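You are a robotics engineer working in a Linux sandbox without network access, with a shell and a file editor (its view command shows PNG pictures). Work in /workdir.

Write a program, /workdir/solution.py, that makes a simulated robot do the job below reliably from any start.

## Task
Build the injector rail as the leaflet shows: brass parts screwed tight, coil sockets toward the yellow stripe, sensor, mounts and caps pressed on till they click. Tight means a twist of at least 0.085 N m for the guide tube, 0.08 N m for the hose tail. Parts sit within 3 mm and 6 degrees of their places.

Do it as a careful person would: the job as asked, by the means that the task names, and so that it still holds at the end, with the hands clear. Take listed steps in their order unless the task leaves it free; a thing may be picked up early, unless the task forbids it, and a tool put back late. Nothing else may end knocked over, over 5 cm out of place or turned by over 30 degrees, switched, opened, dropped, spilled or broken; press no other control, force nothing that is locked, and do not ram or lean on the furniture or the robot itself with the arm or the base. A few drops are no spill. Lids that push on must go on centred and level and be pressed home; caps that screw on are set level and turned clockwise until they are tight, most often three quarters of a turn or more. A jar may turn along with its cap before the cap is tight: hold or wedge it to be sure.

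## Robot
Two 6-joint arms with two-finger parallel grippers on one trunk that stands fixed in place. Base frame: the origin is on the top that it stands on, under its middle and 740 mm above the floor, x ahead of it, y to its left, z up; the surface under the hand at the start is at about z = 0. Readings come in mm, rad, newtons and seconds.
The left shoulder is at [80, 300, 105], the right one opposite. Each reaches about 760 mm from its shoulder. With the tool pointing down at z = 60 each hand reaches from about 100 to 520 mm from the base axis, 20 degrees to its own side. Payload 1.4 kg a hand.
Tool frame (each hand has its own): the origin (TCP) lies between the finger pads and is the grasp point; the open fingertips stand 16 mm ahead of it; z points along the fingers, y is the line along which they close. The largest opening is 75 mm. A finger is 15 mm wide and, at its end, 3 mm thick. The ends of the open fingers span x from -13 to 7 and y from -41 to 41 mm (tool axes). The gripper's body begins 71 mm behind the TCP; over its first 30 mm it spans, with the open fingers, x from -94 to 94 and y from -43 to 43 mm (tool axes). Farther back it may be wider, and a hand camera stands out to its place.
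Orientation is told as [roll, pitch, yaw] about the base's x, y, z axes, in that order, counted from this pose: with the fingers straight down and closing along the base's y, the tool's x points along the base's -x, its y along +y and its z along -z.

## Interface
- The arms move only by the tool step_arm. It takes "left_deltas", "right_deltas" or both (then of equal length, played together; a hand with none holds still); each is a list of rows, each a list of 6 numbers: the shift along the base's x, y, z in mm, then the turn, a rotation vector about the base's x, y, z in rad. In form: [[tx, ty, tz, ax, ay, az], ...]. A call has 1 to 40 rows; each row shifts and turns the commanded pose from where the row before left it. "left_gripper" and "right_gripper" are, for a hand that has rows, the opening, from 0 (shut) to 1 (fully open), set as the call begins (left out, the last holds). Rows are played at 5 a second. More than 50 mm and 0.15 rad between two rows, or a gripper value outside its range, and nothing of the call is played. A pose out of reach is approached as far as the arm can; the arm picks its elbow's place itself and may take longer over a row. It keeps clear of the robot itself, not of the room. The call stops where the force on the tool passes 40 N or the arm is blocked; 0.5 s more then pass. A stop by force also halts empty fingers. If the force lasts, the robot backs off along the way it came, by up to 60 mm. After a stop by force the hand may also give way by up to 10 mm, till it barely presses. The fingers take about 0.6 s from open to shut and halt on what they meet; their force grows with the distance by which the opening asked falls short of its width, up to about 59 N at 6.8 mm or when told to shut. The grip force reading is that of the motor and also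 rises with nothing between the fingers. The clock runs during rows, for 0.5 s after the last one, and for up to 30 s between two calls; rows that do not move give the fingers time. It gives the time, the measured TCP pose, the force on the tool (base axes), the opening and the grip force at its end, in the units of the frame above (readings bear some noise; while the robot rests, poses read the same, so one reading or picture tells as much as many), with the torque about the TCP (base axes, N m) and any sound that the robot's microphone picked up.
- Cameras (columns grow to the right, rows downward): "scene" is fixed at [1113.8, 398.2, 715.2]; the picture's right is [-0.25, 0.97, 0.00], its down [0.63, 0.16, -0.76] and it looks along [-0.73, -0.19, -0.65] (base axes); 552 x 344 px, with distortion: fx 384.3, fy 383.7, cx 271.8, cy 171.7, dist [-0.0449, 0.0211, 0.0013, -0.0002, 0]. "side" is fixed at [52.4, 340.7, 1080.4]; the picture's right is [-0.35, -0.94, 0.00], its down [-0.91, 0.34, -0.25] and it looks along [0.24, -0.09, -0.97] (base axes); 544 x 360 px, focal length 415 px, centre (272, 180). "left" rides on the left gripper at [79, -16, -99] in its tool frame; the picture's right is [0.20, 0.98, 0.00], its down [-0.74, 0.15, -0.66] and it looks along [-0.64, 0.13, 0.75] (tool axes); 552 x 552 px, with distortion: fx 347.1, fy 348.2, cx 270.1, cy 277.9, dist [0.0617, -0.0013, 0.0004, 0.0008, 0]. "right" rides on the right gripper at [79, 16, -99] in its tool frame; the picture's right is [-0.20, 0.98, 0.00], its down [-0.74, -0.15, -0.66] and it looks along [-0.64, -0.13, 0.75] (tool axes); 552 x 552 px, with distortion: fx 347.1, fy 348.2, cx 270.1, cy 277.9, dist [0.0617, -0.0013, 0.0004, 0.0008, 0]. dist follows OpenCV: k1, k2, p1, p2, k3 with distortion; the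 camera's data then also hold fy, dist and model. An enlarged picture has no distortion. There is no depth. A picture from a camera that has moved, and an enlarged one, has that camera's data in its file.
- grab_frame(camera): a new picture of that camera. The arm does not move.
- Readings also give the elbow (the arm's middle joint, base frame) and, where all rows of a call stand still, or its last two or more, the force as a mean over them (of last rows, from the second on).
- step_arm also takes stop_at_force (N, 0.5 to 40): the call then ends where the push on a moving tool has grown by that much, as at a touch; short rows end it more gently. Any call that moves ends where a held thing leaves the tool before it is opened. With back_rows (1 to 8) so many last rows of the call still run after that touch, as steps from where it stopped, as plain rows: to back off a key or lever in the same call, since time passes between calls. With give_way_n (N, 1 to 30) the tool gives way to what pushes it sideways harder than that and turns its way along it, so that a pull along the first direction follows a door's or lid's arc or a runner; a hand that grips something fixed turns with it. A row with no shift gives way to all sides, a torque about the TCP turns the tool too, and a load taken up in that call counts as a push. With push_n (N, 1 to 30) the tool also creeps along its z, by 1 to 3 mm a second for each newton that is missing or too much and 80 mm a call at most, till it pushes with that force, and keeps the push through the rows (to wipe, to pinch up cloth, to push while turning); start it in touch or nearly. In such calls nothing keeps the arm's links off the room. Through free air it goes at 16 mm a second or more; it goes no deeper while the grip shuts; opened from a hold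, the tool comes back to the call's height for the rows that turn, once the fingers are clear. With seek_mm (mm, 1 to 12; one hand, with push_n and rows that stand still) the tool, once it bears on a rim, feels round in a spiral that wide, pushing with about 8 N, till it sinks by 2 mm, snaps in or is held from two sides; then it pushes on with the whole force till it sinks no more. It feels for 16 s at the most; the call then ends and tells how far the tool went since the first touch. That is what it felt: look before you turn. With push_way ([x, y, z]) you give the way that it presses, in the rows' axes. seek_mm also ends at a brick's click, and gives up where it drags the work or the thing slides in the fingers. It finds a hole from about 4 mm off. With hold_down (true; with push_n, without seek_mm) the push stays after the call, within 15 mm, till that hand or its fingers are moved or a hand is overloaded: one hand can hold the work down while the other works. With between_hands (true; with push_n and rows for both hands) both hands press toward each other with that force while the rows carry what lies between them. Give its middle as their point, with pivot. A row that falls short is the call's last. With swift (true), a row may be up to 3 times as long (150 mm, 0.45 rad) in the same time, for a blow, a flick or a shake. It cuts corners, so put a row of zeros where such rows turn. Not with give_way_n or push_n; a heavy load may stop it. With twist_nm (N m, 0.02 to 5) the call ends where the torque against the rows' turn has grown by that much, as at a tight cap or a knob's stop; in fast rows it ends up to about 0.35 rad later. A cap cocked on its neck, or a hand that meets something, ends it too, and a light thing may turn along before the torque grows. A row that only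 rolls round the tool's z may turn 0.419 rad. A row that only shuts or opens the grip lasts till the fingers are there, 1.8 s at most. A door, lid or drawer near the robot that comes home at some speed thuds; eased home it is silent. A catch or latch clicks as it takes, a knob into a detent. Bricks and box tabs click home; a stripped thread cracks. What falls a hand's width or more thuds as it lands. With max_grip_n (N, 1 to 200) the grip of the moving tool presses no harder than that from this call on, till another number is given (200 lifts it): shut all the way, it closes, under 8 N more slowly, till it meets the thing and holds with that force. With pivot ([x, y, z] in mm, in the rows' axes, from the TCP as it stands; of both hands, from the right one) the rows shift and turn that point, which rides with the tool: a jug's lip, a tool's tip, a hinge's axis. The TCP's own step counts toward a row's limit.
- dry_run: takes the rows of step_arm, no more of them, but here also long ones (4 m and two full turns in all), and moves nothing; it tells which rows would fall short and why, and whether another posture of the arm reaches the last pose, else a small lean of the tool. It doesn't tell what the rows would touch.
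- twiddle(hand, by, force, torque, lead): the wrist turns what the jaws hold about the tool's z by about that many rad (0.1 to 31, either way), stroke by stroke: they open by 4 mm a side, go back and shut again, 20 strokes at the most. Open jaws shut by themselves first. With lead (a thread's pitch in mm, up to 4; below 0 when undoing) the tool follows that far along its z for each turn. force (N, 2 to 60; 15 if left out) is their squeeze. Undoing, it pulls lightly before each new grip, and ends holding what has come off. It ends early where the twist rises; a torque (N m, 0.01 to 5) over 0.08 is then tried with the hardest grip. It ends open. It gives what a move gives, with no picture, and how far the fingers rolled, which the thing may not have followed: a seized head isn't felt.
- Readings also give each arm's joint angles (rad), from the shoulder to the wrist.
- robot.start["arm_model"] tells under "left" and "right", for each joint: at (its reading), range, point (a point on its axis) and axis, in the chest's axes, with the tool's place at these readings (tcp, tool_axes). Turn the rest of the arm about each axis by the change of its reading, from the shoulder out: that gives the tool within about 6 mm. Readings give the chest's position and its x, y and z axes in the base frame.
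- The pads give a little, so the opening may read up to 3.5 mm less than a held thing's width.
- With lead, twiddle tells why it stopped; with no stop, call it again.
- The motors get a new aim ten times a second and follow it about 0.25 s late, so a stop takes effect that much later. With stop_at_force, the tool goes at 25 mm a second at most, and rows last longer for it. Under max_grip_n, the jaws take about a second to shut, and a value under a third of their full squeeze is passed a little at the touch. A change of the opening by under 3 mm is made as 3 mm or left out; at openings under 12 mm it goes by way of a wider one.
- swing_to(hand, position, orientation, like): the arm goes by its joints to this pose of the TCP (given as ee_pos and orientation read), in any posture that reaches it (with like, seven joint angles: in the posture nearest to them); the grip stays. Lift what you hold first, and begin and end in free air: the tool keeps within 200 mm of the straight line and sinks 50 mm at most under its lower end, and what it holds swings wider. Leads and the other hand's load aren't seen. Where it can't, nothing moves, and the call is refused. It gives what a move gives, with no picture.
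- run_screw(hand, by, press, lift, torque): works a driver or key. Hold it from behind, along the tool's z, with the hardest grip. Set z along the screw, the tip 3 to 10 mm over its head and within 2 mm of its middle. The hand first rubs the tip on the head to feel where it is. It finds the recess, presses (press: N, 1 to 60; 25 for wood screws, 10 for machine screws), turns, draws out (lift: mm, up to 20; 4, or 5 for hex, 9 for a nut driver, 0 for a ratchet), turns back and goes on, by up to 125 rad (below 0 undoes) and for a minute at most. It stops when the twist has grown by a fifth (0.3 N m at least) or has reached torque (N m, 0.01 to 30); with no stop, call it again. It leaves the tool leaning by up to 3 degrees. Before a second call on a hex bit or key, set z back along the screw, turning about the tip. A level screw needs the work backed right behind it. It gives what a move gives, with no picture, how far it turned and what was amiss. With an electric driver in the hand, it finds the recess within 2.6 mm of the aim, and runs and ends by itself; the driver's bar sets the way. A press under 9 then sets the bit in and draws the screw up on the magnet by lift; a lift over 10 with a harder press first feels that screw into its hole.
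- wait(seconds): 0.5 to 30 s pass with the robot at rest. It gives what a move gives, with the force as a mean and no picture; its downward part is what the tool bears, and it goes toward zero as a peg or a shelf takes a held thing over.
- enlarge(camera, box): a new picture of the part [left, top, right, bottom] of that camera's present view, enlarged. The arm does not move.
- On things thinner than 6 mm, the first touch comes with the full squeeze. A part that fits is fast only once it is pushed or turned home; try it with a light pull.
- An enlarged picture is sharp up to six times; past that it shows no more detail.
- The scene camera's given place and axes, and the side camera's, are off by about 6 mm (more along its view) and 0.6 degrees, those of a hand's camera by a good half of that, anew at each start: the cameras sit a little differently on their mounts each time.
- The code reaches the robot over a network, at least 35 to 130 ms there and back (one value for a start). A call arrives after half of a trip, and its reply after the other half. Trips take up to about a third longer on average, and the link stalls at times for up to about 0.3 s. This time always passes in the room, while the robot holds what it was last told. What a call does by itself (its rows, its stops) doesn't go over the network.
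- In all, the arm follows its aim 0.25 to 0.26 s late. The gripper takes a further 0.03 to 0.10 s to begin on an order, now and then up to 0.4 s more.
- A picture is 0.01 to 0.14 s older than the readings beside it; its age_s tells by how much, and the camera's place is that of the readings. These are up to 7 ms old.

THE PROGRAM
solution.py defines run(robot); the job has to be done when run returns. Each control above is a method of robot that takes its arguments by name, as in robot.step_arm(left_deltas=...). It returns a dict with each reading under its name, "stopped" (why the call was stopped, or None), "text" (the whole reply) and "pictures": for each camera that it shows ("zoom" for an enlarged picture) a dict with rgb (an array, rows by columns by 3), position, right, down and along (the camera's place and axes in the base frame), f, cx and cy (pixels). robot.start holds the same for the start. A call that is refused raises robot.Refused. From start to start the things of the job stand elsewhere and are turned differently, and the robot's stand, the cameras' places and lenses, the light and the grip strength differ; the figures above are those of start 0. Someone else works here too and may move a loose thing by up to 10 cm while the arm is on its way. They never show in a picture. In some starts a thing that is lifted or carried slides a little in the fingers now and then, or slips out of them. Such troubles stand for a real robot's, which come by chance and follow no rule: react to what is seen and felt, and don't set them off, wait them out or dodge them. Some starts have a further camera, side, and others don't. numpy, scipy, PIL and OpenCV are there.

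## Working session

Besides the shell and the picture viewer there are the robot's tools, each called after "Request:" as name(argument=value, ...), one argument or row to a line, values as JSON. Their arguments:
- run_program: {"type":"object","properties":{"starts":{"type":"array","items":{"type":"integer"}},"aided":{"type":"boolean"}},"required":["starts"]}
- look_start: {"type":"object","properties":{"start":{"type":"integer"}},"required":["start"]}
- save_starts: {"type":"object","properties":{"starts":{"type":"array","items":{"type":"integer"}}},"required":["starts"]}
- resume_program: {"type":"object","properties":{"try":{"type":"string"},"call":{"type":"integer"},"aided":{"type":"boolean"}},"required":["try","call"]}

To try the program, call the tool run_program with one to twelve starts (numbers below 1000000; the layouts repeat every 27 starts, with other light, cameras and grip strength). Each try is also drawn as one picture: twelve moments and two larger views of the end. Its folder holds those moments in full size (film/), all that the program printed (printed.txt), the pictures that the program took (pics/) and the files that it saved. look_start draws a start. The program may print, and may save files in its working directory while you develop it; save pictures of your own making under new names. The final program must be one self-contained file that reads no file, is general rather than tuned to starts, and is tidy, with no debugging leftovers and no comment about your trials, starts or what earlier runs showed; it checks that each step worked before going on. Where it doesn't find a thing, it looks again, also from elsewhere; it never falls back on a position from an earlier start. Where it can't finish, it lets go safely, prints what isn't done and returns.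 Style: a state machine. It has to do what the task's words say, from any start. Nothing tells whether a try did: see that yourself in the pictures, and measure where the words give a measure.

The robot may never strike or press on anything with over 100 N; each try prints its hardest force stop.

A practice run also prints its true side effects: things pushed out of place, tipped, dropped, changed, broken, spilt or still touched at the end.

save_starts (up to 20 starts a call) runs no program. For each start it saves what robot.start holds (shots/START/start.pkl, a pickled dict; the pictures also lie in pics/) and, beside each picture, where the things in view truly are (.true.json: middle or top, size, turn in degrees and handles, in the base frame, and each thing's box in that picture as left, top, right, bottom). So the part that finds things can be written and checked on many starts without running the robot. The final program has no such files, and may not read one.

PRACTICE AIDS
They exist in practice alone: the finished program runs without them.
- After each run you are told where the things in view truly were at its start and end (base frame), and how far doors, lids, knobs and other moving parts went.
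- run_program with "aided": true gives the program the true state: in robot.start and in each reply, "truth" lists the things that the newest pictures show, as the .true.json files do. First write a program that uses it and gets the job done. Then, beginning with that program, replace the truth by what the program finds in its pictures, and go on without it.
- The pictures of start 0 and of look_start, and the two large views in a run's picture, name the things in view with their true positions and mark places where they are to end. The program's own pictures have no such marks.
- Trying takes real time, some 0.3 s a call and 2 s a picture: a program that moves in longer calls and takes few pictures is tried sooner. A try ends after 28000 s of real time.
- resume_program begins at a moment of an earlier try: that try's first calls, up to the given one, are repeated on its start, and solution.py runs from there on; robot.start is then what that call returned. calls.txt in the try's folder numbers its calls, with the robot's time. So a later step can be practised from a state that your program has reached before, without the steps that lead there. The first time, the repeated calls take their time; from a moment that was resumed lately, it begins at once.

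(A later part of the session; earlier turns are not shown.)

```bash
cd /workdir && cat src/h_plan.py src/i_eyes.py
```

```text
# ------------------------------------------------------------------ planning

TIP_CORNERS = np.array([(x, y, 16.0) for x in (-4.8, 4.8) for y in (-1, 1)])
TIP_CLEARANCE, PAD = 2.5, 8.0
PICK_HOVER, SEAT_HOVER, LET_GO = 38.0, 6.0, 7.0


class Grasp:
    """A way to take a part. tool: the tool's pose in the part's place; held: the part's pose in the tool's frame.

    A true grasp closes squarely across the part's axis; the others only serve to move the part as it rests.
    """

    def __init__(self, kind, stance, cost, R, height, skew=0.0):
        self.cost, self.skew, rest = cost, skew, kind.stances[stance]
        self.width = 2 * kind.radius / math.cos(skew) + 16 * abs(math.tan(skew))
        T = pose(R, apply(rest, (0, 0, height))) @ shift(z=-PAD)
        lowest = apply(T, TIP_CORNERS * [1, self.width / 2 + 7, 1])[:, 2].min()
        self.lift = max(0.0, TIP_CLEARANCE - lowest) / -R[2, 2]
        self.tool = T @ shift(z=-self.lift)
        self.held = inv(self.tool) @ rest
        self.square = abs(R[2, 1]) < 0.01 and not skew
        self.tilt = math.atan2(-self.held[0, 2], -self.held[2, 2])


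def grasps_for(kind, stance):
    """The ways to take a part in some stance, the best first. A positive tilt brings the camera down."""
    grasps = []
    if stance == "lying":
        for spin, tilt, lean, skew, k in itertools.product(
                (0, 180), (48, 44, 38, 30, 20, 10, 0, -15, -30), (0, 10, -10, 20, -20),
                (0, 15, -15, 30, -30, 45, -45), range(len(kind.grips))):
            if not (k and (lean or skew)):
                R = rx(lean * DEG) @ rz((spin + skew) * DEG) @ ry(-tilt * DEG) @ DOWN
                cost = abs(tilt) / 15 + abs(lean) / 4 + (skew / 12) ** 2 + k / 2
                height = kind.grips[k] if kind.length > 30 or abs(tilt) > 35 else kind.grips[k] - 4
                grasps.append(Grasp(kind, stance, cost, R, height, skew * DEG))
        grasps = [grasp for grasp in grasps if grasp.lift < 11]
    else:
        heights = kind.grips if stance == "upright" else [kind.length - h for h in kind.grips]
        for spin, tilt, k in itertools.product(range(0, 360, 15), (0, 10, 20, 30, 38, 45, 50, 55, -15, -30, -38),
                                               range(len(heights))):
            if kind is not COIL or abs(math.cos(spin * DEG)) > 0.9:
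                R = rz(spin * DEG) @ ry(-tilt * DEG) @ DOWN
                grasps.append(Grasp(kind, stance, abs(tilt) / 5 + k, R, heights[k]))
    return sorted(grasps, key=lambda grasp: grasp.cost)


GRASPS = {(kind, stance): grasps_for(kind, stance) for kind in KINDS for stance in kind.stances}


class Move:
    """Taking a part with one arm and putting it down again. into: the slot, or else result: the part afterwards."""

    def __init__(self, arm, grasp, opening, cost):
        self.arm, self.grasp, self.opening, self.cost = arm, grasp, opening, cost
        self.goal = self.into = self.result = None

    def ending(self, goal, cost, into=None, result=None):
        move = Move(self.arm, self.grasp, self.opening, self.cost + cost)
        move.goal, move.into, move.result = goal, into, result
        return move


def resting(kind, T):
    """A part's pose moved up or down until the part touches the table."""
    return shift(z=-apply(T, kind.model.points)[:, 2].min()) @ T


class Planner:
    """Finds the next move that brings a part toward its slot. margin: the least clearance from other things."""

    def __init__(self, bench, arms, part, slot, margin):
        self.bench, self.arms, self.slot, self.margin, self.kind = bench, arms, slot, margin, part.kind
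        self.part, self.spaces, self.known_picks, self.known_seatings = part, {}, {}, {}
        self.blocks = {arm: bench.blocks(arm, [part]) for arm in arms}
        self.to_base = {arm: inv(arm.base) for arm in arms}
        self.states = None

    def price(self, arm, T, width, rise, on_table=True):
        """What it costs to be at a pose and to come and go straight up; None where that can't be done."""
        postures = []
        for height in (0, rise):
            postures.append(inverse(self.to_base[arm] @ shift(z=height) @ T, arm.hand))
            if joint_room(postures[-1]) < 0.03 or arm.room_at(postures[-1]) < 0.06:
                return None
        if (arm, width) not in self.spaces:
            self.spaces[arm, width] = Space(arm, self.blocks[arm], width)
        room = self.spaces[arm, width].room(postures[0], on_table)
        if room < self.margin or self.spaces[arm, width].room(postures[1]) < self.margin:
            return None
        failures = sum(max(0.0, 1 - norm(gap(T, other) * [1, 1, 1, 40, 40, 40]) / 40) for other in self.bench.failed_poses)
        return max(0.0, 10 - room) / 2 + max(0.0, 0.25 - min(map(arm.room_at, postures))) * 10 + 8 * failures

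    def picks(self, part):
        if part not in self.known_picks:
            found = []
            for arm, grasp in itertools.product(self.arms, GRASPS[part.kind, part.stance]):
                if grasp.square or sum(move.arm is arm and not move.grasp.square for move in found) < 20:
                    for extra, cost in ((18, 0), (11, 1.5)):
                        opening = round(grasp.width + extra)
                        price = self.price(arm, part.place @ grasp.tool, opening, PICK_HOVER)
                        if price is not None:
                            found.append(Move(arm, grasp, opening, grasp.cost + price + cost))
                            break
            self.known_picks[part] = sorted(found, key=lambda move: move.cost)
        return self.known_picks[part]

    def seating(self, arm, held):
        """The best (cost, tool pose) that puts a held part home, or None."""
        key = (arm, *held[:3, 2:].round().ravel(), *held[:3, 0].round(1) * (self.kind is COIL))
        if key not in self.known_seatings:
            options, rise = [], self.slot.entry + 2 * SEAT_HOVER - self.slot.pose[2, 3] + 10
            for spin in [0] if self.kind is COIL else range(0, 360, 10):
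                T = self.slot.pose @ pose(rz(spin * DEG)) @ inv(held)
                price = self.price(arm, T, 2 * self.kind.radius + LET_GO, rise, False)
                if price is not None:
                    options.append((price + abs(arm.solve(T)[5]) / 2, T))
            self.known_seatings[key] = min(options, key=lambda option: option[0], default=None)
        return self.known_seatings[key]

    def insertion(self, part):
        moves = []
        for pick in self.picks(part):
            low, high = (-63, -38) if self.kind is SENSOR else (-1, 31)
            if pick.grasp.square and low * DEG < pick.grasp.tilt < high * DEG:
                if moves and pick.cost > min(move.cost for move in moves):
                    break
                option = self.seating(pick.arm, pick.grasp.held)
                if option:
                    moves.append(pick.ending(option[1], option[0], into=self.slot))
        return min(moves, key=lambda move: move.cost, default=None)

    def endings(self, part, pick, stance):
        """Tool poses, in the frame of the new place, that leave the part in some stance; with their costs."""
        grasp, rest = pick.grasp, self.kind.stances[stance]
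        if stance == part.stance:
            return [(0.0, shift(z=0.5) @ grasp.tool)]
        options = []
        for side, lean in itertools.product((1, -1), (0, 4, 8, 12, -4, -8, -12)) if grasp.square else ():
            spin = math.atan2(grasp.held[1, 0], grasp.held[1, 1]) + (side < 0) * math.pi
            T = resting(self.kind, pose(ry(lean * DEG)) @ rest @ pose(rz(spin))) @ inv(grasp.held)
            balls = tool_balls(pick.arm.hand, grasp.width + LET_GO)
            if T[2, 2] < 0 and (apply(T, balls[:, :3])[:, 2] - balls[:, 3]).min() > TIP_CLEARANCE:
                options.append((abs(lean) / 2, T))
        return sorted(options, key=lambda option: option[0])[:4]

    def transfer(self, part, result):
        """The best move that leaves a part as result; round parts that stand may end turned any way."""
        any_way = not directed(self.kind, result.stance)
        best = None
        for pick in self.picks(part)[:60]:
            for cost, T in self.endings(part, pick, result.stance):
                for spin in range(0, 360, 15) if any_way else [0]:
                    if best and pick.cost + cost >= best.cost:
                        break
                    goal = result.place @ pose(rz(spin * DEG)) @ T
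                    price = self.price(pick.arm, goal, pick.opening, PICK_HOVER)
                    if price is not None and (best is None or pick.cost + cost + price < best.cost):
                        best = pick.ending(goal, cost + price, result=result)
        return best

    def stopovers(self):
        """Places and stances in which the part might be put down on its way."""
        if self.states is None:
            target = self.slot.pose[:3, 3]
            groups = [[min(self.arms, key=lambda arm: norm(arm.shoulder - target))]]
            groups += [self.arms] if len(self.arms) > 1 else []
            self.states = []
            for stance, group in itertools.product(("upright", "lying", "inverted"), groups):
                if stance in self.kind.stances and (stance != "inverted" or self.part.stance == stance):
                    for spot in self.bench.free_spots(group, target, [self.part]):
                        out = math.atan2(*(spot - group[0].shoulder[:2])[::-1])
                        turns = (90, -90, 135, -135, 180) if stance == "lying" else (0, 90, 180, -90)[:1 + 3 * (self.kind is COIL)]
                        self.states += [Part(self.kind, stance, flat(*spot, out + a * DEG)) for a in turns]
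        return self.states

    def search(self, part, depth):
        if depth == 0:
            return self.insertion(part)
        moves = []
        for result in self.stopovers() if self.picks(part) else ():
            if result is not part and (depth > 1 or result.stance == next(iter(self.final_stances()))):
                move = self.transfer(part, result)
                then = move and self.search(result, depth - 1)
                if then:
                    move.cost += then.cost + 6
                    moves.append(move)
                    if len(moves) > 2 or part is not self.part:
                        break
        return min(moves, key=lambda move: move.cost, default=None)

    def final_stances(self):
        return ["lying" if self.kind is SENSOR else "upright"]

    def next_move(self):
        best = None
        for depth in range(4):
            move = self.search(self.part, depth)
            if move and (best is None or move.cost < best.cost):
                best = move
            if best and best.cost < 10 * (depth + 1):
                break
        return best


# ------------------------------------------------------------------- looking

BLANKET = block(np.eye(4), (-900, 900), (-900, 900), (0, 30))
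SURVEY_SWINGS = {"left": np.arange(-1.0, 1.9, 0.4), "right": np.arange(1.0, -1.1, -0.4)}
HELD_SPREAD = spread((1.0, 0.5, 0.8), (0.7, 1.5, 1.0))
SLIPPED_SPREAD = spread((4.0, 0.7, 5.0), (1.0, 12.0, 2.0))


def survey_posture(hand, swing):
    return np.array([swing, -0.1, 1.45, 1.45, -0.45 * SIDE[hand], 1.57 * SIDE[hand]])


def park_posture(hand):
    return np.array([0.5 * SIDE[hand], -0.6, 1.9, 1.45, 0, 0])


class Eyes:
    """Takes the hand cameras where they can see, and measures things in their pictures."""

    def __init__(self, bench):
        self.bench, self.calibration = bench, bench.calibration

    def try_travel(self, arm, q, width=None, load=()):
        space = Space(arm, self.bench.blocks(arm) + [BLANKET], max(arm.width, width or 0), load)
        route = None if q is None else space.route(arm.q, q)
        if route:
            arm.parked = False
            arm.follow(route, width)
        return bool(route)

    def travel(self, arm, q, width=None, load=()):
        if not self.try_travel(arm, q, width, load):
            raise Trouble("no clear way for the arm")

    def view(self, arm, picture, masked=True):
        view = View(picture, arm.hand, arm.read_q, arm.width, arm.table)
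        if masked:
            view.hide_hand(self.calibration.mount(arm.hand), 4)
        view.camera = self.calibration.camera(view)
        return view

    def zoom(self, arm, point, span, masked=True):
        """An enlarged view of a ball around a point."""
        lens = arm.robot.start["pictures"][arm.hand]
        place = apply(inv(arm.pose @ self.calibration.mount(arm.hand)), point)
        size = np.array(lens["rgb"].shape[1::-1])
        half = int(np.clip(span * lens["f"] / place[2], size[0] / 11, size.min() / 2))
        centre = np.clip(place[:2] / place[2] * lens["f"] + [lens["cx"], lens["cy"]], half, size - half).astype(int)
        return self.view(arm, arm.picture([int(x) for x in (*(centre - half), *(centre + half))]), masked)

    def look(self, arm, others=()):
        """A view of the bench, and the rail's fit in it if it shows. others: (model, pose) of more things."""
        view = self.view(arm, arm.picture())
        things = [(model, inv(view.camera) @ T) for model, T in [*self.bench.fitted(), *others]]
        fit = sight_rail(view, self.calibration, things)
        return self.bench.prepare(view), fit

    def viewpoints(self, arm, point, ranges):
        """Postures that show a point in the free half of the picture: (posture, angle from above, range)."""
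        blocks, mount = self.bench.blocks(arm), self.calibration.mount(arm.hand)
        space, tall = Space(arm, blocks + [BLANKET], arm.width), self.bench.tall_blocks(arm)
        out = math.atan2(*(point - arm.shoulder)[1::-1])
        for tilt, lean, roll, distance in itertools.product((-20, -5, 10, 25, 40), (0, 22, -22, 44, -44),
                                                            (0, 35, -35, 70, -70, 105, -105), ranges):
            R = rz(out) @ ry(-tilt * DEG) @ rx(lean * DEG) @ rz(roll * DEG) @ DOWN
            ray = R @ mount[:3, :3] @ [0, -0.33, 0.944]
            q = arm.solve(pose(R, point - ray * distance - R @ mount[:3, 3]), 0.08) if ray[2] < -0.5 else None
            sight = point - np.outer(np.arange(30, distance, 20), ray)
            if q is not None and distances(tall, sight).min() > 15 and space.room(q) > 18:
                yield q, math.acos(-ray[2]), distance

    def go_to_see(self, arm, point, avoid=()):
        """Takes the camera near a point, a little aslant from above, and not to postures already used."""
        def cost(option):
            q, slant, distance = option
            used = sum(max(0.0, 1 - norm(q - other)) for other in avoid)
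            return abs(slant - 32 * DEG) * 4 + distance / 120 + norm(q - arm.q) / 2 + used * 6
        for ranges in ((210, 270), (340, 420, 500)):
            for q, _, _ in sorted(self.viewpoints(arm, point, ranges), key=cost)[:3]:
                if self.try_travel(arm, q):
                    return
        raise Trouble("no place to look from")

    def survey(self, arm):
        """Views of the table all around an arm, from high up."""
        shots, swings = [], SURVEY_SWINGS[arm.hand]
        for swing in swings if abs(arm.q[0] - swings[0]) < abs(arm.q[0] - swings[-1]) else swings[::-1]:
            if self.calibration.x.any() and not shots:
                self.travel(arm, survey_posture(arm.hand, swing), 0)
            arm.parked = False
            arm.follow([arm.q, survey_posture(arm.hand, swing)], 0)
            shots.append((arm.picture(), arm.read_q, arm.width))
        if arm.table is None:
            arm.table = table_colour([picture for picture, _, _ in shots])
        views = [View(picture, arm.hand, q, width, arm.table) for picture, q, width in shots]
        for view in views:
            view.hide_hand(self.calibration.mount(arm.hand), 6)
        return views

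    def calibrate(self, arm, count=9):
        """Looks at the rail from postures that differ as much as they can. Gives the views."""
        options = [q for y in (-70, 70) for q, slant, _ in self.viewpoints(arm, np.array([0, y, 20]), (200, 290, 380))]
        chosen, views, fits = [arm.q], [], 0
        while options and len(chosen) <= count:
            chosen.append(max(options, key=lambda q: min(norm((q - c) * [1, 1, 1, 1, 1, 0.6]) for c in chosen)))
        todo = chosen[1:]
        while todo:
            q = todo.pop(int(np.argmin([norm(q - arm.q) for q in todo])))
            if self.try_travel(arm, q):
                view, fit = self.look(arm)
                views.append(view)
                fits += fit is not None
        arm.calibrated = fits >= 4
        return views

    def loose_part(self, arm, part):
        """Measures a part that should be under the hand; None if it isn't there."""
        view = self.zoom(arm, part.centre, 48)
        others = [(model, inv(view.camera) @ T) for model, T in self.bench.fixtures()]
        yaws = heading(part.place) + np.arange(-24, 25, 8) * DEG if directed(part.kind, part.stance) else None
        found = refine(view, Patch(view, part.place[:3, 3], 16).match(part.kind, part.stance, yaws), others)
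        return found if found.score > 0.5 else None

    def held_part(self, arm, kind, held, view=None):
        """Measures a part's pose in the tool's frame, from where it should be; None if it isn't seen there."""
        if view is None:
            view = self.zoom(arm, apply(arm.pose @ held, (0, 0, kind.length / 2)), 36, masked=False)
        view.valid, to_camera, A = view.inside, inv(self.calibration.mount(arm.hand)), adjoint(inv(held))
        hand = [(Model([("unsure", corners) for corners in hand_solids(2 * kind.radius)], spacing=500), to_camera)]
        fits = [Fit(view, kind.model, to_camera @ held, A @ covariance @ A.T, reach * view.f / 130, hand)
                for covariance, reach in ((HELD_SPREAD, 2.0), (SLIPPED_SPREAD, 7.0))]
        fit = fits[1] if fits[1].support > fits[0].support + 0.08 else fits[0]
        return inv(to_camera) @ fit.pose if fit.support > 0.35 else None

    def seated_part(self, arm, slot):
        """Measures the pose of the part in a slot from where the hand is; None if it isn't seen there."""
        view, rail = self.look(arm)
        camera = view.camera if rail is None else inv(rail.pose)
        if slot.kind is COIL:
            view = self.zoom(arm, apply(slot.pose, (0, 0, 15)), 45)
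        things = [(model, inv(camera) @ T) for model, T in self.bench.fixtures([slot])]
        yaws = range(0, 60, 12) if slot.fastening == "screw" else range(-24, 25, 12) if slot.kind is COIL else [0]
        reach = view.f / norm(slot.pose[:3, 3] - camera[:3, 3])

        def edges_near(T):
            outline = Outline(view, slot.kind.model, T, things)
            found, strength = outline.search(T, 1.5 * reach)
            miss = np.linalg.norm(found - view.pixels(apply(T, outline.points)), axis=1)
            return (outline.weight * strength / (1 + (miss / reach) ** 2)).sum() / (outline.weight.sum() + 5)
        guesses = [inv(camera) @ slot.pose @ pose(rz(yaw * DEG), (0, 0, z)) for z in range(0, 12, 2) for yaw in yaws]
        fits = [Fit(view, slot.kind.model, T, spread((0.6, 0.6, 2), (2, 2, 8)), 2 * reach, things)
                for T in sorted(guesses, key=edges_near)[-3:]]
        fit = max(fits, key=lambda fit: fit.support)
        return camera @ fit.pose if fit.support > 0.45 and fit.length > 12 else None
```

```bash
cd /workdir && cat src/b_models.py src/c_vision.py
```

```text
# -------------------------------------------------------------------- models

class Model:
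    """A rigid thing made of convex solids, each given as (paint, corner points)."""

    def __init__(self, solids, spacing=2.0):
        self.paints = np.array([paint for paint, _ in solids])
        self.corners = [np.array(points, float) for _, points in solids]
        self.points = np.concatenate(self.corners)
        self.centres = np.array([(p.min(0) + p.max(0)) / 2 for p in self.corners])
        self.radii = np.array([np.linalg.norm(p - c, axis=1).max() for p, c in zip(self.corners, self.centres)])
        planes, samples = [], []
        for k, points in enumerate(self.corners):
            hull = ConvexHull(points)
            planes.append(np.unique(hull.equations.round(5), axis=0))
            for face, others in enumerate(hull.neighbors):
                for j, other in enumerate(others):
                    one, two = hull.equations[face], hull.equations[other]
                    if other > face and one[:3] @ two[:3] < 0.9999:
                        a, b = points[np.delete(hull.simplices[face], j)]
                        n = max(1, round(norm(b - a) / spacing))
                        rest = np.concatenate([(b - a) / norm(b - a), one, two, [k, norm(b - a) / n]])
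                        samples += [np.concatenate([a + (b - a) * (i + 0.5) / n, rest]) for i in range(n)]
        most = max(map(len, planes))
        self.planes = np.array([np.concatenate([p, p[[0] * (most - len(p))]]) for p in planes])
        self.samples = np.array(samples)

    def outline(self, eye):
        """Points on the solids' outlines as seen from eye: place, tangent, outward way, solid, length."""
        s, eye = self.samples, np.append(eye, 1)
        s = s[(s[:, 6:10] @ eye > 0) != (s[:, 10:14] @ eye > 0)]
        return s[:, :3], s[:, 3:6], s[:, 6:9] + s[:, 10:13], s[:, 14].astype(int), s[:, 15]

    def hit(self, eye, rays):
        """For rays of unit length: the distance to the first solid met, and which that is."""
        to = self.centres - eye
        along = rays @ to.T
        ray, solid = np.nonzero((to * to).sum(1) - along ** 2 < self.radii ** 2)
        slope = np.einsum("nfk,nk->nf", self.planes[solid, :, :3], rays[ray])
        t = -(self.planes @ np.append(eye, 1))[solid] / np.where(np.abs(slope) < 1e-9, 1e-9, slope)
        enter = np.where(slope <= -1e-9, t, -np.inf).max(1, initial=-np.inf)
        leave = np.where(slope > -1e-9, t, np.inf).min(1, initial=np.inf)
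        met = (enter < leave) & (enter > 0)
        table = np.full(along.shape, np.inf)
        table[ray[met], solid[met]] = enter[met]
        return table.min(1), table.argmin(1)


def box(paint, x, y, z):
    return paint, list(itertools.product(x, y, z))


def lathe(paint, profile, x=0.0, y=0.0, sides=32):
    """A solid about an upright axis, from (height, radius) pairs."""
    around = np.arange(sides) * 2 * math.pi / sides
    return paint, [(x + r * math.cos(a), y + r * math.sin(a), z) for z, r in profile for a in around]


def rod(paint, r, z0, z1, x=0.0, y=0.0, sides=32):
    return lathe(paint, [(z0, r), (z1, r)], x, y, sides)


def hole(paint, r, z, x=0.0, y=0.0):
    return rod(paint, r, z - 0.05, z + 0.05, x, y)


SEAT_X, SEAT_YS, END_Y, PEG_X = 10.5, (-63.0, -21.0, 21.0, 63.0), 104.0, -30.0
RAIL = Model(
    [box("blue", (-49.3, 49.3), (-149.4, 149.4), (0, 12)),
     box("yellow", (-47.7, -35.5), (-85.1, 85.1), (11.9, 12.1)),
     box("steel", (-9.2, 30.2), (-120.5, 120.5), (12, 36.8)),
     rod("steel", 8, 36.8, 44.8, SEAT_X, END_Y), hole("black", 4.3, 44.8, SEAT_X, END_Y),
     rod("steel", 10.3, 36.8, 49.6, SEAT_X, -END_Y), hole("black", 4.3, 49.6, SEAT_X, -END_Y)]
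    + [box("steel", (-42.1, -9.2), (y - 12.5, y + 12.5), (12, 24.6)) for y in (-END_Y, END_Y)]
    + [rod("steel", 8.5, 36.8, 44.9, SEAT_X, y) for y in SEAT_YS]
    + [hole("black", 6.5, 44.9, SEAT_X, y) for y in SEAT_YS]
    + [rod("steel", 3, 24.6, 33.5, PEG_X, y, sides=12) for y in (-END_Y, END_Y)]
    + [box("unsure", (-1, 22), (s * 120.5, s * 137), (12, 29)) for s in (1, -1)]
    + [box("unsure", (-33, -9), (y - 4, y + 4), (18, 26)) for y in SEAT_YS], spacing=5.0)

RINGS = [(-40.0, -280.0 + 38.5 * i) for i in range(-2, 3)]
HOLDER = Model([box("unsure", (-55, -25), (-385, -175), (0, 4))] + [rod("unsure", 11, 4, 12, x, y, 12) for x, y in RINGS])
LEAFLET = Model([("unsure", [(x, y, z) for y in (-215, 215) for x, z in ((0, 0), (145, 262), (195, 0))])], spacing=500)

FINGER = [("black", [(x, y, z) for z, back, thick in part for x in (back, 4.8) for y in (0, thick)])
          for part in ([(16, -4.8, 2.5), (-12, -30, 6)], [(-12, -30, 6), (-49, -64, 20.5), (-57, -64, 20.5)])]
FINGER += [box("black", (-88, -50), (0, 21), (-57, -42)), box("black", (-93, 5), (-30, 22), (-66, -54))]
PALM = [box("black", (-93, 5), (-48, 48), (-80, -57)), rod("black", 30, -170, -78, -44, sides=12)]


def hand_solids(width):
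    """The corner points of the hand's solids in the tool frame."""
    fingers = [(np.array(p) + [0, width / 2, 0]) * [1, s, 1] for s in (1, -1) for _, p in FINGER]
    return fingers + [np.array(p, float) for _, p in PALM]


# ------------------------------------------------------------------ pictures

# For each paint: weights on the logarithms of red, green and blue (against the table's colour),
# and the values between which a pixel comes to count as that paint.
TINTS = {
    "blue": ((-1, 0, 1), 0.1, 0.7),
    "yellow": ((0.7, 0.3, -1), 0.15, 0.9),
    "brass": ((0.7, 0.3, -1), 0.15, 0.8),
    "green": ((-0.65, 1, -0.35), 0.08, 0.5),
    "orange": ((1, -0.6, -0.4), 0.2, 0.8),
    "red": ((1, -0.6, -0.4), 0.08, 0.6),
    "black": ((-1 / 3, -1 / 3, -1 / 3), 0.05, 1.0),
}


def tint(paint, logs):
    weights, low, high = TINTS[paint]
    return np.clip((logs @ np.float32(weights) - low) / (high - low), 0, 1)


HUES = {"red": (-15, 14), "orange": (12, 37), "brass": (37, 75), "green": (110, 165), "blue": (-165, -120)}


def shades(logs):
    """For each paint, how surely each pixel shows it and no other."""
    a, b = logs @ np.float32([1, -0.5, -0.5]), logs @ np.float32([0, 0.866, -0.866])
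    hue, strength = np.arctan2(b, a) / np.float32(DEG), np.clip((np.hypot(a, b) - 0.1) / 0.25, 0, 1)
    result = {paint: strength * np.clip(np.minimum(hue - low, high - hue) / 6 + 0.5, 0, 1)
              for paint, (low, high) in HUES.items()}
    result["black"] = np.clip(1 - 2 * strength, 0, 1) * np.clip((-logs.mean(-1) - 0.15) / 0.55, 0, 1)
    return result


def table_colour(pictures):
    """The most common colour in a camera's pictures."""
    pixels = np.concatenate([cv2.blur(p["rgb"], (5, 5))[4:270:8, 4::8].reshape(-1, 3) for p in pictures])
    pixels = pixels[(pixels.min(1) > 50) & (pixels.max(1) < 235)].astype(float)
    chroma = np.log(pixels[:, [0, 2]] / pixels[:, [1]])
    centre = np.median(chroma, axis=0)
    for radius in (0.08, 0.05, 0.04, 0.04):
        distance = np.linalg.norm(chroma - centre, axis=1)
        near = distance <= max(radius, np.percentile(distance, 10))
        centre = chroma[near].mean(0)
    return np.median(pixels[near, 1]) * np.exp([centre[0], 0, centre[1]])


class View:
    """A hand camera's picture without distortion, with the joint readings that go with it."""

    def __init__(self, picture, hand, q, width, table):
        self.hand, self.q, self.width = hand, q, width
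        self.f, self.centre = float(picture["f"]), np.array([picture["cx"], picture["cy"]], float) - 0.5
        rgb = np.float32(picture["rgb"]) * np.float32(128 / table)
        self.size = rgb.shape[1::-1]
        self.inside = np.ones(rgb.shape[:2], bool)
        if picture.get("dist") is not None:
            plain = np.array([[self.f, 0, self.centre[0]], [0, self.f, self.centre[1]], [0, 0, 1]])
            lens = plain.copy()
            lens[1, 1] = picture.get("fy", self.f)
            u, v = cv2.initUndistortRectifyMap(lens, np.array(picture["dist"], float), None, plain,
                                               self.size, cv2.CV_32FC1)
            rgb = np.maximum(cv2.remap(rgb, u, v, cv2.INTER_CUBIC, borderMode=cv2.BORDER_REPLICATE), 0)
            self.inside = (u > 0) & (v > 0) & (u < self.size[0] - 1) & (v < self.size[1] - 1)
        self.rgb = cv2.GaussianBlur(rgb, (0, 0), 0.7)
        self.valid = self.open = self.inside
        self.logs = np.log((self.rgb + 10) / 138)

    def pixels(self, points):
        return points[..., :2] / np.maximum(points[..., 2:], 1.0) * self.f + self.centre

    def rays(self, uv):
        xy = (np.asarray(uv, float) - self.centre) / self.f
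        rays = np.concatenate([xy, np.ones_like(xy[..., :1])], axis=-1)
        return rays / np.linalg.norm(rays, axis=-1, keepdims=True)

    def sees(self, uv, mask=None):
        u, v = np.rint(np.clip(uv, -5, 5000)).astype(int).T
        ok = (u >= 0) & (v >= 0) & (u < self.size[0]) & (v < self.size[1])
        return (ok & (self.valid if mask is None else mask)[v * ok, u * ok]).T

    def cover(self, solids, T, grow=0):
        """The pixels that convex solids cover; T is their pose in the camera's frame."""
        mask = np.zeros(self.inside.shape, np.uint8)
        for corners in solids:
            points = apply(T, corners)
            front, back = points[points[:, 2] >= 10], points[points[:, 2] < 10]
            if len(front) and len(back):
                share = (front[:, None, 2:] - 10) / (front[:, None, 2:] - back[None, :, 2:])
                front = np.concatenate([front, (front[:, None] + share * (back - front[:, None])).reshape(-1, 3)])
            if len(front):
                cv2.fillConvexPoly(mask, cv2.convexHull(np.int32(self.pixels(front) * 8)), 1, shift=3)
        if grow:
            mask = cv2.dilate(mask, cv2.getStructuringElement(cv2.MORPH_ELLIPSE, (2 * grow + 1,) * 2))
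        return mask > 0

    def hide_hand(self, mount, margin):
        self.valid = self.inside & ~self.cover(hand_solids(self.width), inv(mount), round(margin * self.f / 140))


def sample(image, uv):
    uv = np.float32(uv)
    return cv2.remap(image, uv[..., 0], uv[..., 1], cv2.INTER_LINEAR, borderMode=cv2.BORDER_REPLICATE)


def first_paint(scene, rays):
    """The distance and paint of what each ray meets first; scene lists (model, pose in the camera)."""
    distance, paint = np.full(len(rays), np.inf), np.full(len(rays), "table", "U8")
    for model, T in scene:
        t, solid = model.hit(inv(T)[:3, 3], rays @ T[:3, :3])
        paint = np.where(t < distance, model.paints[solid], paint)
        distance = np.minimum(t, distance)
    return distance, paint


class Outline:
    """The part of a model's outline that a view shows, with the paint on either side of it."""

    def __init__(self, view, model, T, others=()):
        points, tangents, outward, solid, length = model.outline(inv(T)[:3, 3])
        place = apply(T, points)
        uv = view.pixels(place)
        along = view.pixels(apply(T, points + 0.1 * tangents)) - uv
        scale = np.linalg.norm(along, axis=1) + 1e-9
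        normals = along[:, ::-1] * [1, -1] / scale[:, None]
        normals *= np.sign(((view.pixels(apply(T, points + 0.1 * outward)) - uv) * normals).sum(1))[:, None]
        own = model.paints[solid]
        keep = np.flatnonzero((place[:, 2] > 25) & view.sees(uv) & (own != "unsure"))
        scene, depth = [(model, T), *others], np.linalg.norm(place[keep], axis=1)
        probe = normals[keep] * max(1.0, 0.4 * view.f / max(25.0, norm(T[:3, 3])))
        front, _ = first_paint(scene, place[keep] / depth[:, None])
        _, inner = first_paint(scene, view.rays(uv[keep] - probe))
        _, outer = first_paint(scene, view.rays(uv[keep] + probe))
        good = (front > depth - 0.6) & (inner == own[keep]) & (outer != inner) & (outer != "unsure")
        keep = keep[good]
        self.view, self.points, self.normals = view, points[keep], normals[keep]
        self.inner, self.outer = inner[good], outer[good]
        self.weight = np.minimum(1.0, length[keep] * scale[keep] * 10 / 3)

    def search(self, T, reach):
        """Looks for the edge across each point. Gives where it is, and how distinct (0 for none)."""
        view, n = self.view, len(self.points)
        uv = view.pixels(apply(T, self.points))
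        if not n:
            return uv, np.zeros(0)
        steps = np.arange(-math.ceil(reach) - 4, math.ceil(reach) + 4.1, 0.5)
        lines = uv[:, None] + self.normals[:, None] * steps[:, None]
        rgb = sample(view.rgb, lines)
        logs = np.log((rgb + 10) / 138)
        signal = np.zeros(logs.shape[:2], np.float32)
        tinted = np.zeros(n, bool)
        for paint in TINTS:
            sign = (self.inner == paint) * 1.0 - (self.outer == paint)
            if paint == "black":
                sign[tinted] = 0
            if sign.any():
                signal += sign[:, None] * tint(paint, logs)
                tinted |= sign != 0
        fall = (signal[:, 5:-11] + signal[:, 2:-14] - signal[:, 11:-5] - signal[:, 14:-2]) / 2
        plain = np.linalg.norm((logs[:, 5:-11] - logs[:, 11:-5]) @ CONTRAST, axis=2)
        fall = np.where(tinted[:, None], fall, np.minimum(plain, 0.6))
        seen = view.sees(lines)
        fall *= seen[:, 2:-14] & seen[:, 14:-2]
        best = (fall * np.exp(-0.5 * (steps[8:-8] / (1.2 * reach)) ** 2)).argmax(1)
        rows = np.arange(n)
        across = rgb[rows, best + 4] - rgb[rows, best + 12]
        chroma = np.isin(self.inner, CHROMATIC) | np.isin(self.outer, CHROMATIC)
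        across -= 0.8 * across.mean(1, keepdims=True) * chroma[:, None]
        slope = np.maximum(np.einsum("nsk,nk->ns", rgb[:, :-2] - rgb[:, 2:], across), 0) ** 2
        slope *= np.abs(steps[1:-1] - steps[best + 8, None]) <= 2
        offset = (slope * steps[1:-1]).sum(1) / (slope.sum(1) + 1e-9)
        strength = np.clip(fall[rows, best] * 4 - 0.4, 0, 1) * (slope.sum(1) > 0)
        return uv + self.normals * offset[:, None], strength


CHROMATIC = [paint for paint in TINTS if paint != "black"]
CONTRAST = np.float32([[0.5, 2, 1], [0.5, -2, 1], [0.5, 0, -2]])


class Fit:
    """Fits a model's outline to a view, from an expected pose in the camera and its covariance.

    pose: the fitted pose; step: from the expected pose to it; information: what the edges tell of it;
    support: the share of the outline that was found; length: how much outline there was to find.
    """

    def __init__(self, view, model, expected, covariance, reach, others=(), first=None):
        prior = np.zeros((7, 7))
        prior[:6, :6], prior[6, 6] = np.linalg.inv(covariance), 1 / 0.25 ** 2
        self.pose, self.support, self.length = expected if first is None else first, 0.0, 0.0
        x, data = np.append(gap(expected, self.pose), 0), np.zeros((7, 7))
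        fine = max(2.0, 0.5 * view.f / norm(expected[:3, 3]))
        reaches = [reach * 0.62 ** k for k in range(12) if reach * 0.62 ** k > fine] + [fine, fine]
        for reach in reaches:
            outline = Outline(view, model, self.pose, others)
            found, strength = outline.search(self.pose, reach)
            if np.count_nonzero(strength) < 5:
                self.support = 0.0
                break
            noise, points, normals = max(0.7, reach / 3), outline.points, outline.normals
            for _ in range(3):
                place = apply(self.pose, points)
                miss = ((found - view.pixels(place)) * normals).sum(1) - x[6]
                g = np.column_stack([normals, -(normals * place[:, :2]).sum(1) / place[:, 2]])
                g = (g * view.f / place[:, 2:]) @ self.pose[:3, :3]
                J = np.column_stack([g, np.cross(points, g), np.ones(len(g))])
                weight = outline.weight * strength / (noise ** 2 + 2 * miss ** 2)
                data = J.T @ (J * weight[:, None])
                d = np.linalg.solve(data + prior, J.T @ (weight * miss) - prior @ x)
                self.pose = self.pose @ small(d[:6])
                x = np.append(gap(expected, self.pose), x[6] + d[6])
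            self.length = outline.weight.sum()
            self.support = (outline.weight * strength / (1 + (2 * miss / fine) ** 4)).sum() / self.length
            self.outline, self.found, self.miss, self.strength = outline, found, miss, strength
        self.step, self.surprise = x[:6], math.sqrt(x[:6] @ prior[:6, :6] @ x[:6])
        self.information = data[:6, :6] - np.outer(data[:6, 6], data[6, :6]) / (data[6, 6] + prior[6, 6])
        self.covariance = covariance


def absorb(P, J, fit):
    """A Kalman step for a state with covariance P, on which the fitted pose depends by J."""
    S, H, C = fit.covariance, fit.information, P @ J.T
    P = P - C @ H @ np.linalg.solve(np.eye(6) + S @ H, C.T)
    return C @ np.linalg.solve(S, fit.step), (P + P.T) / 2
```

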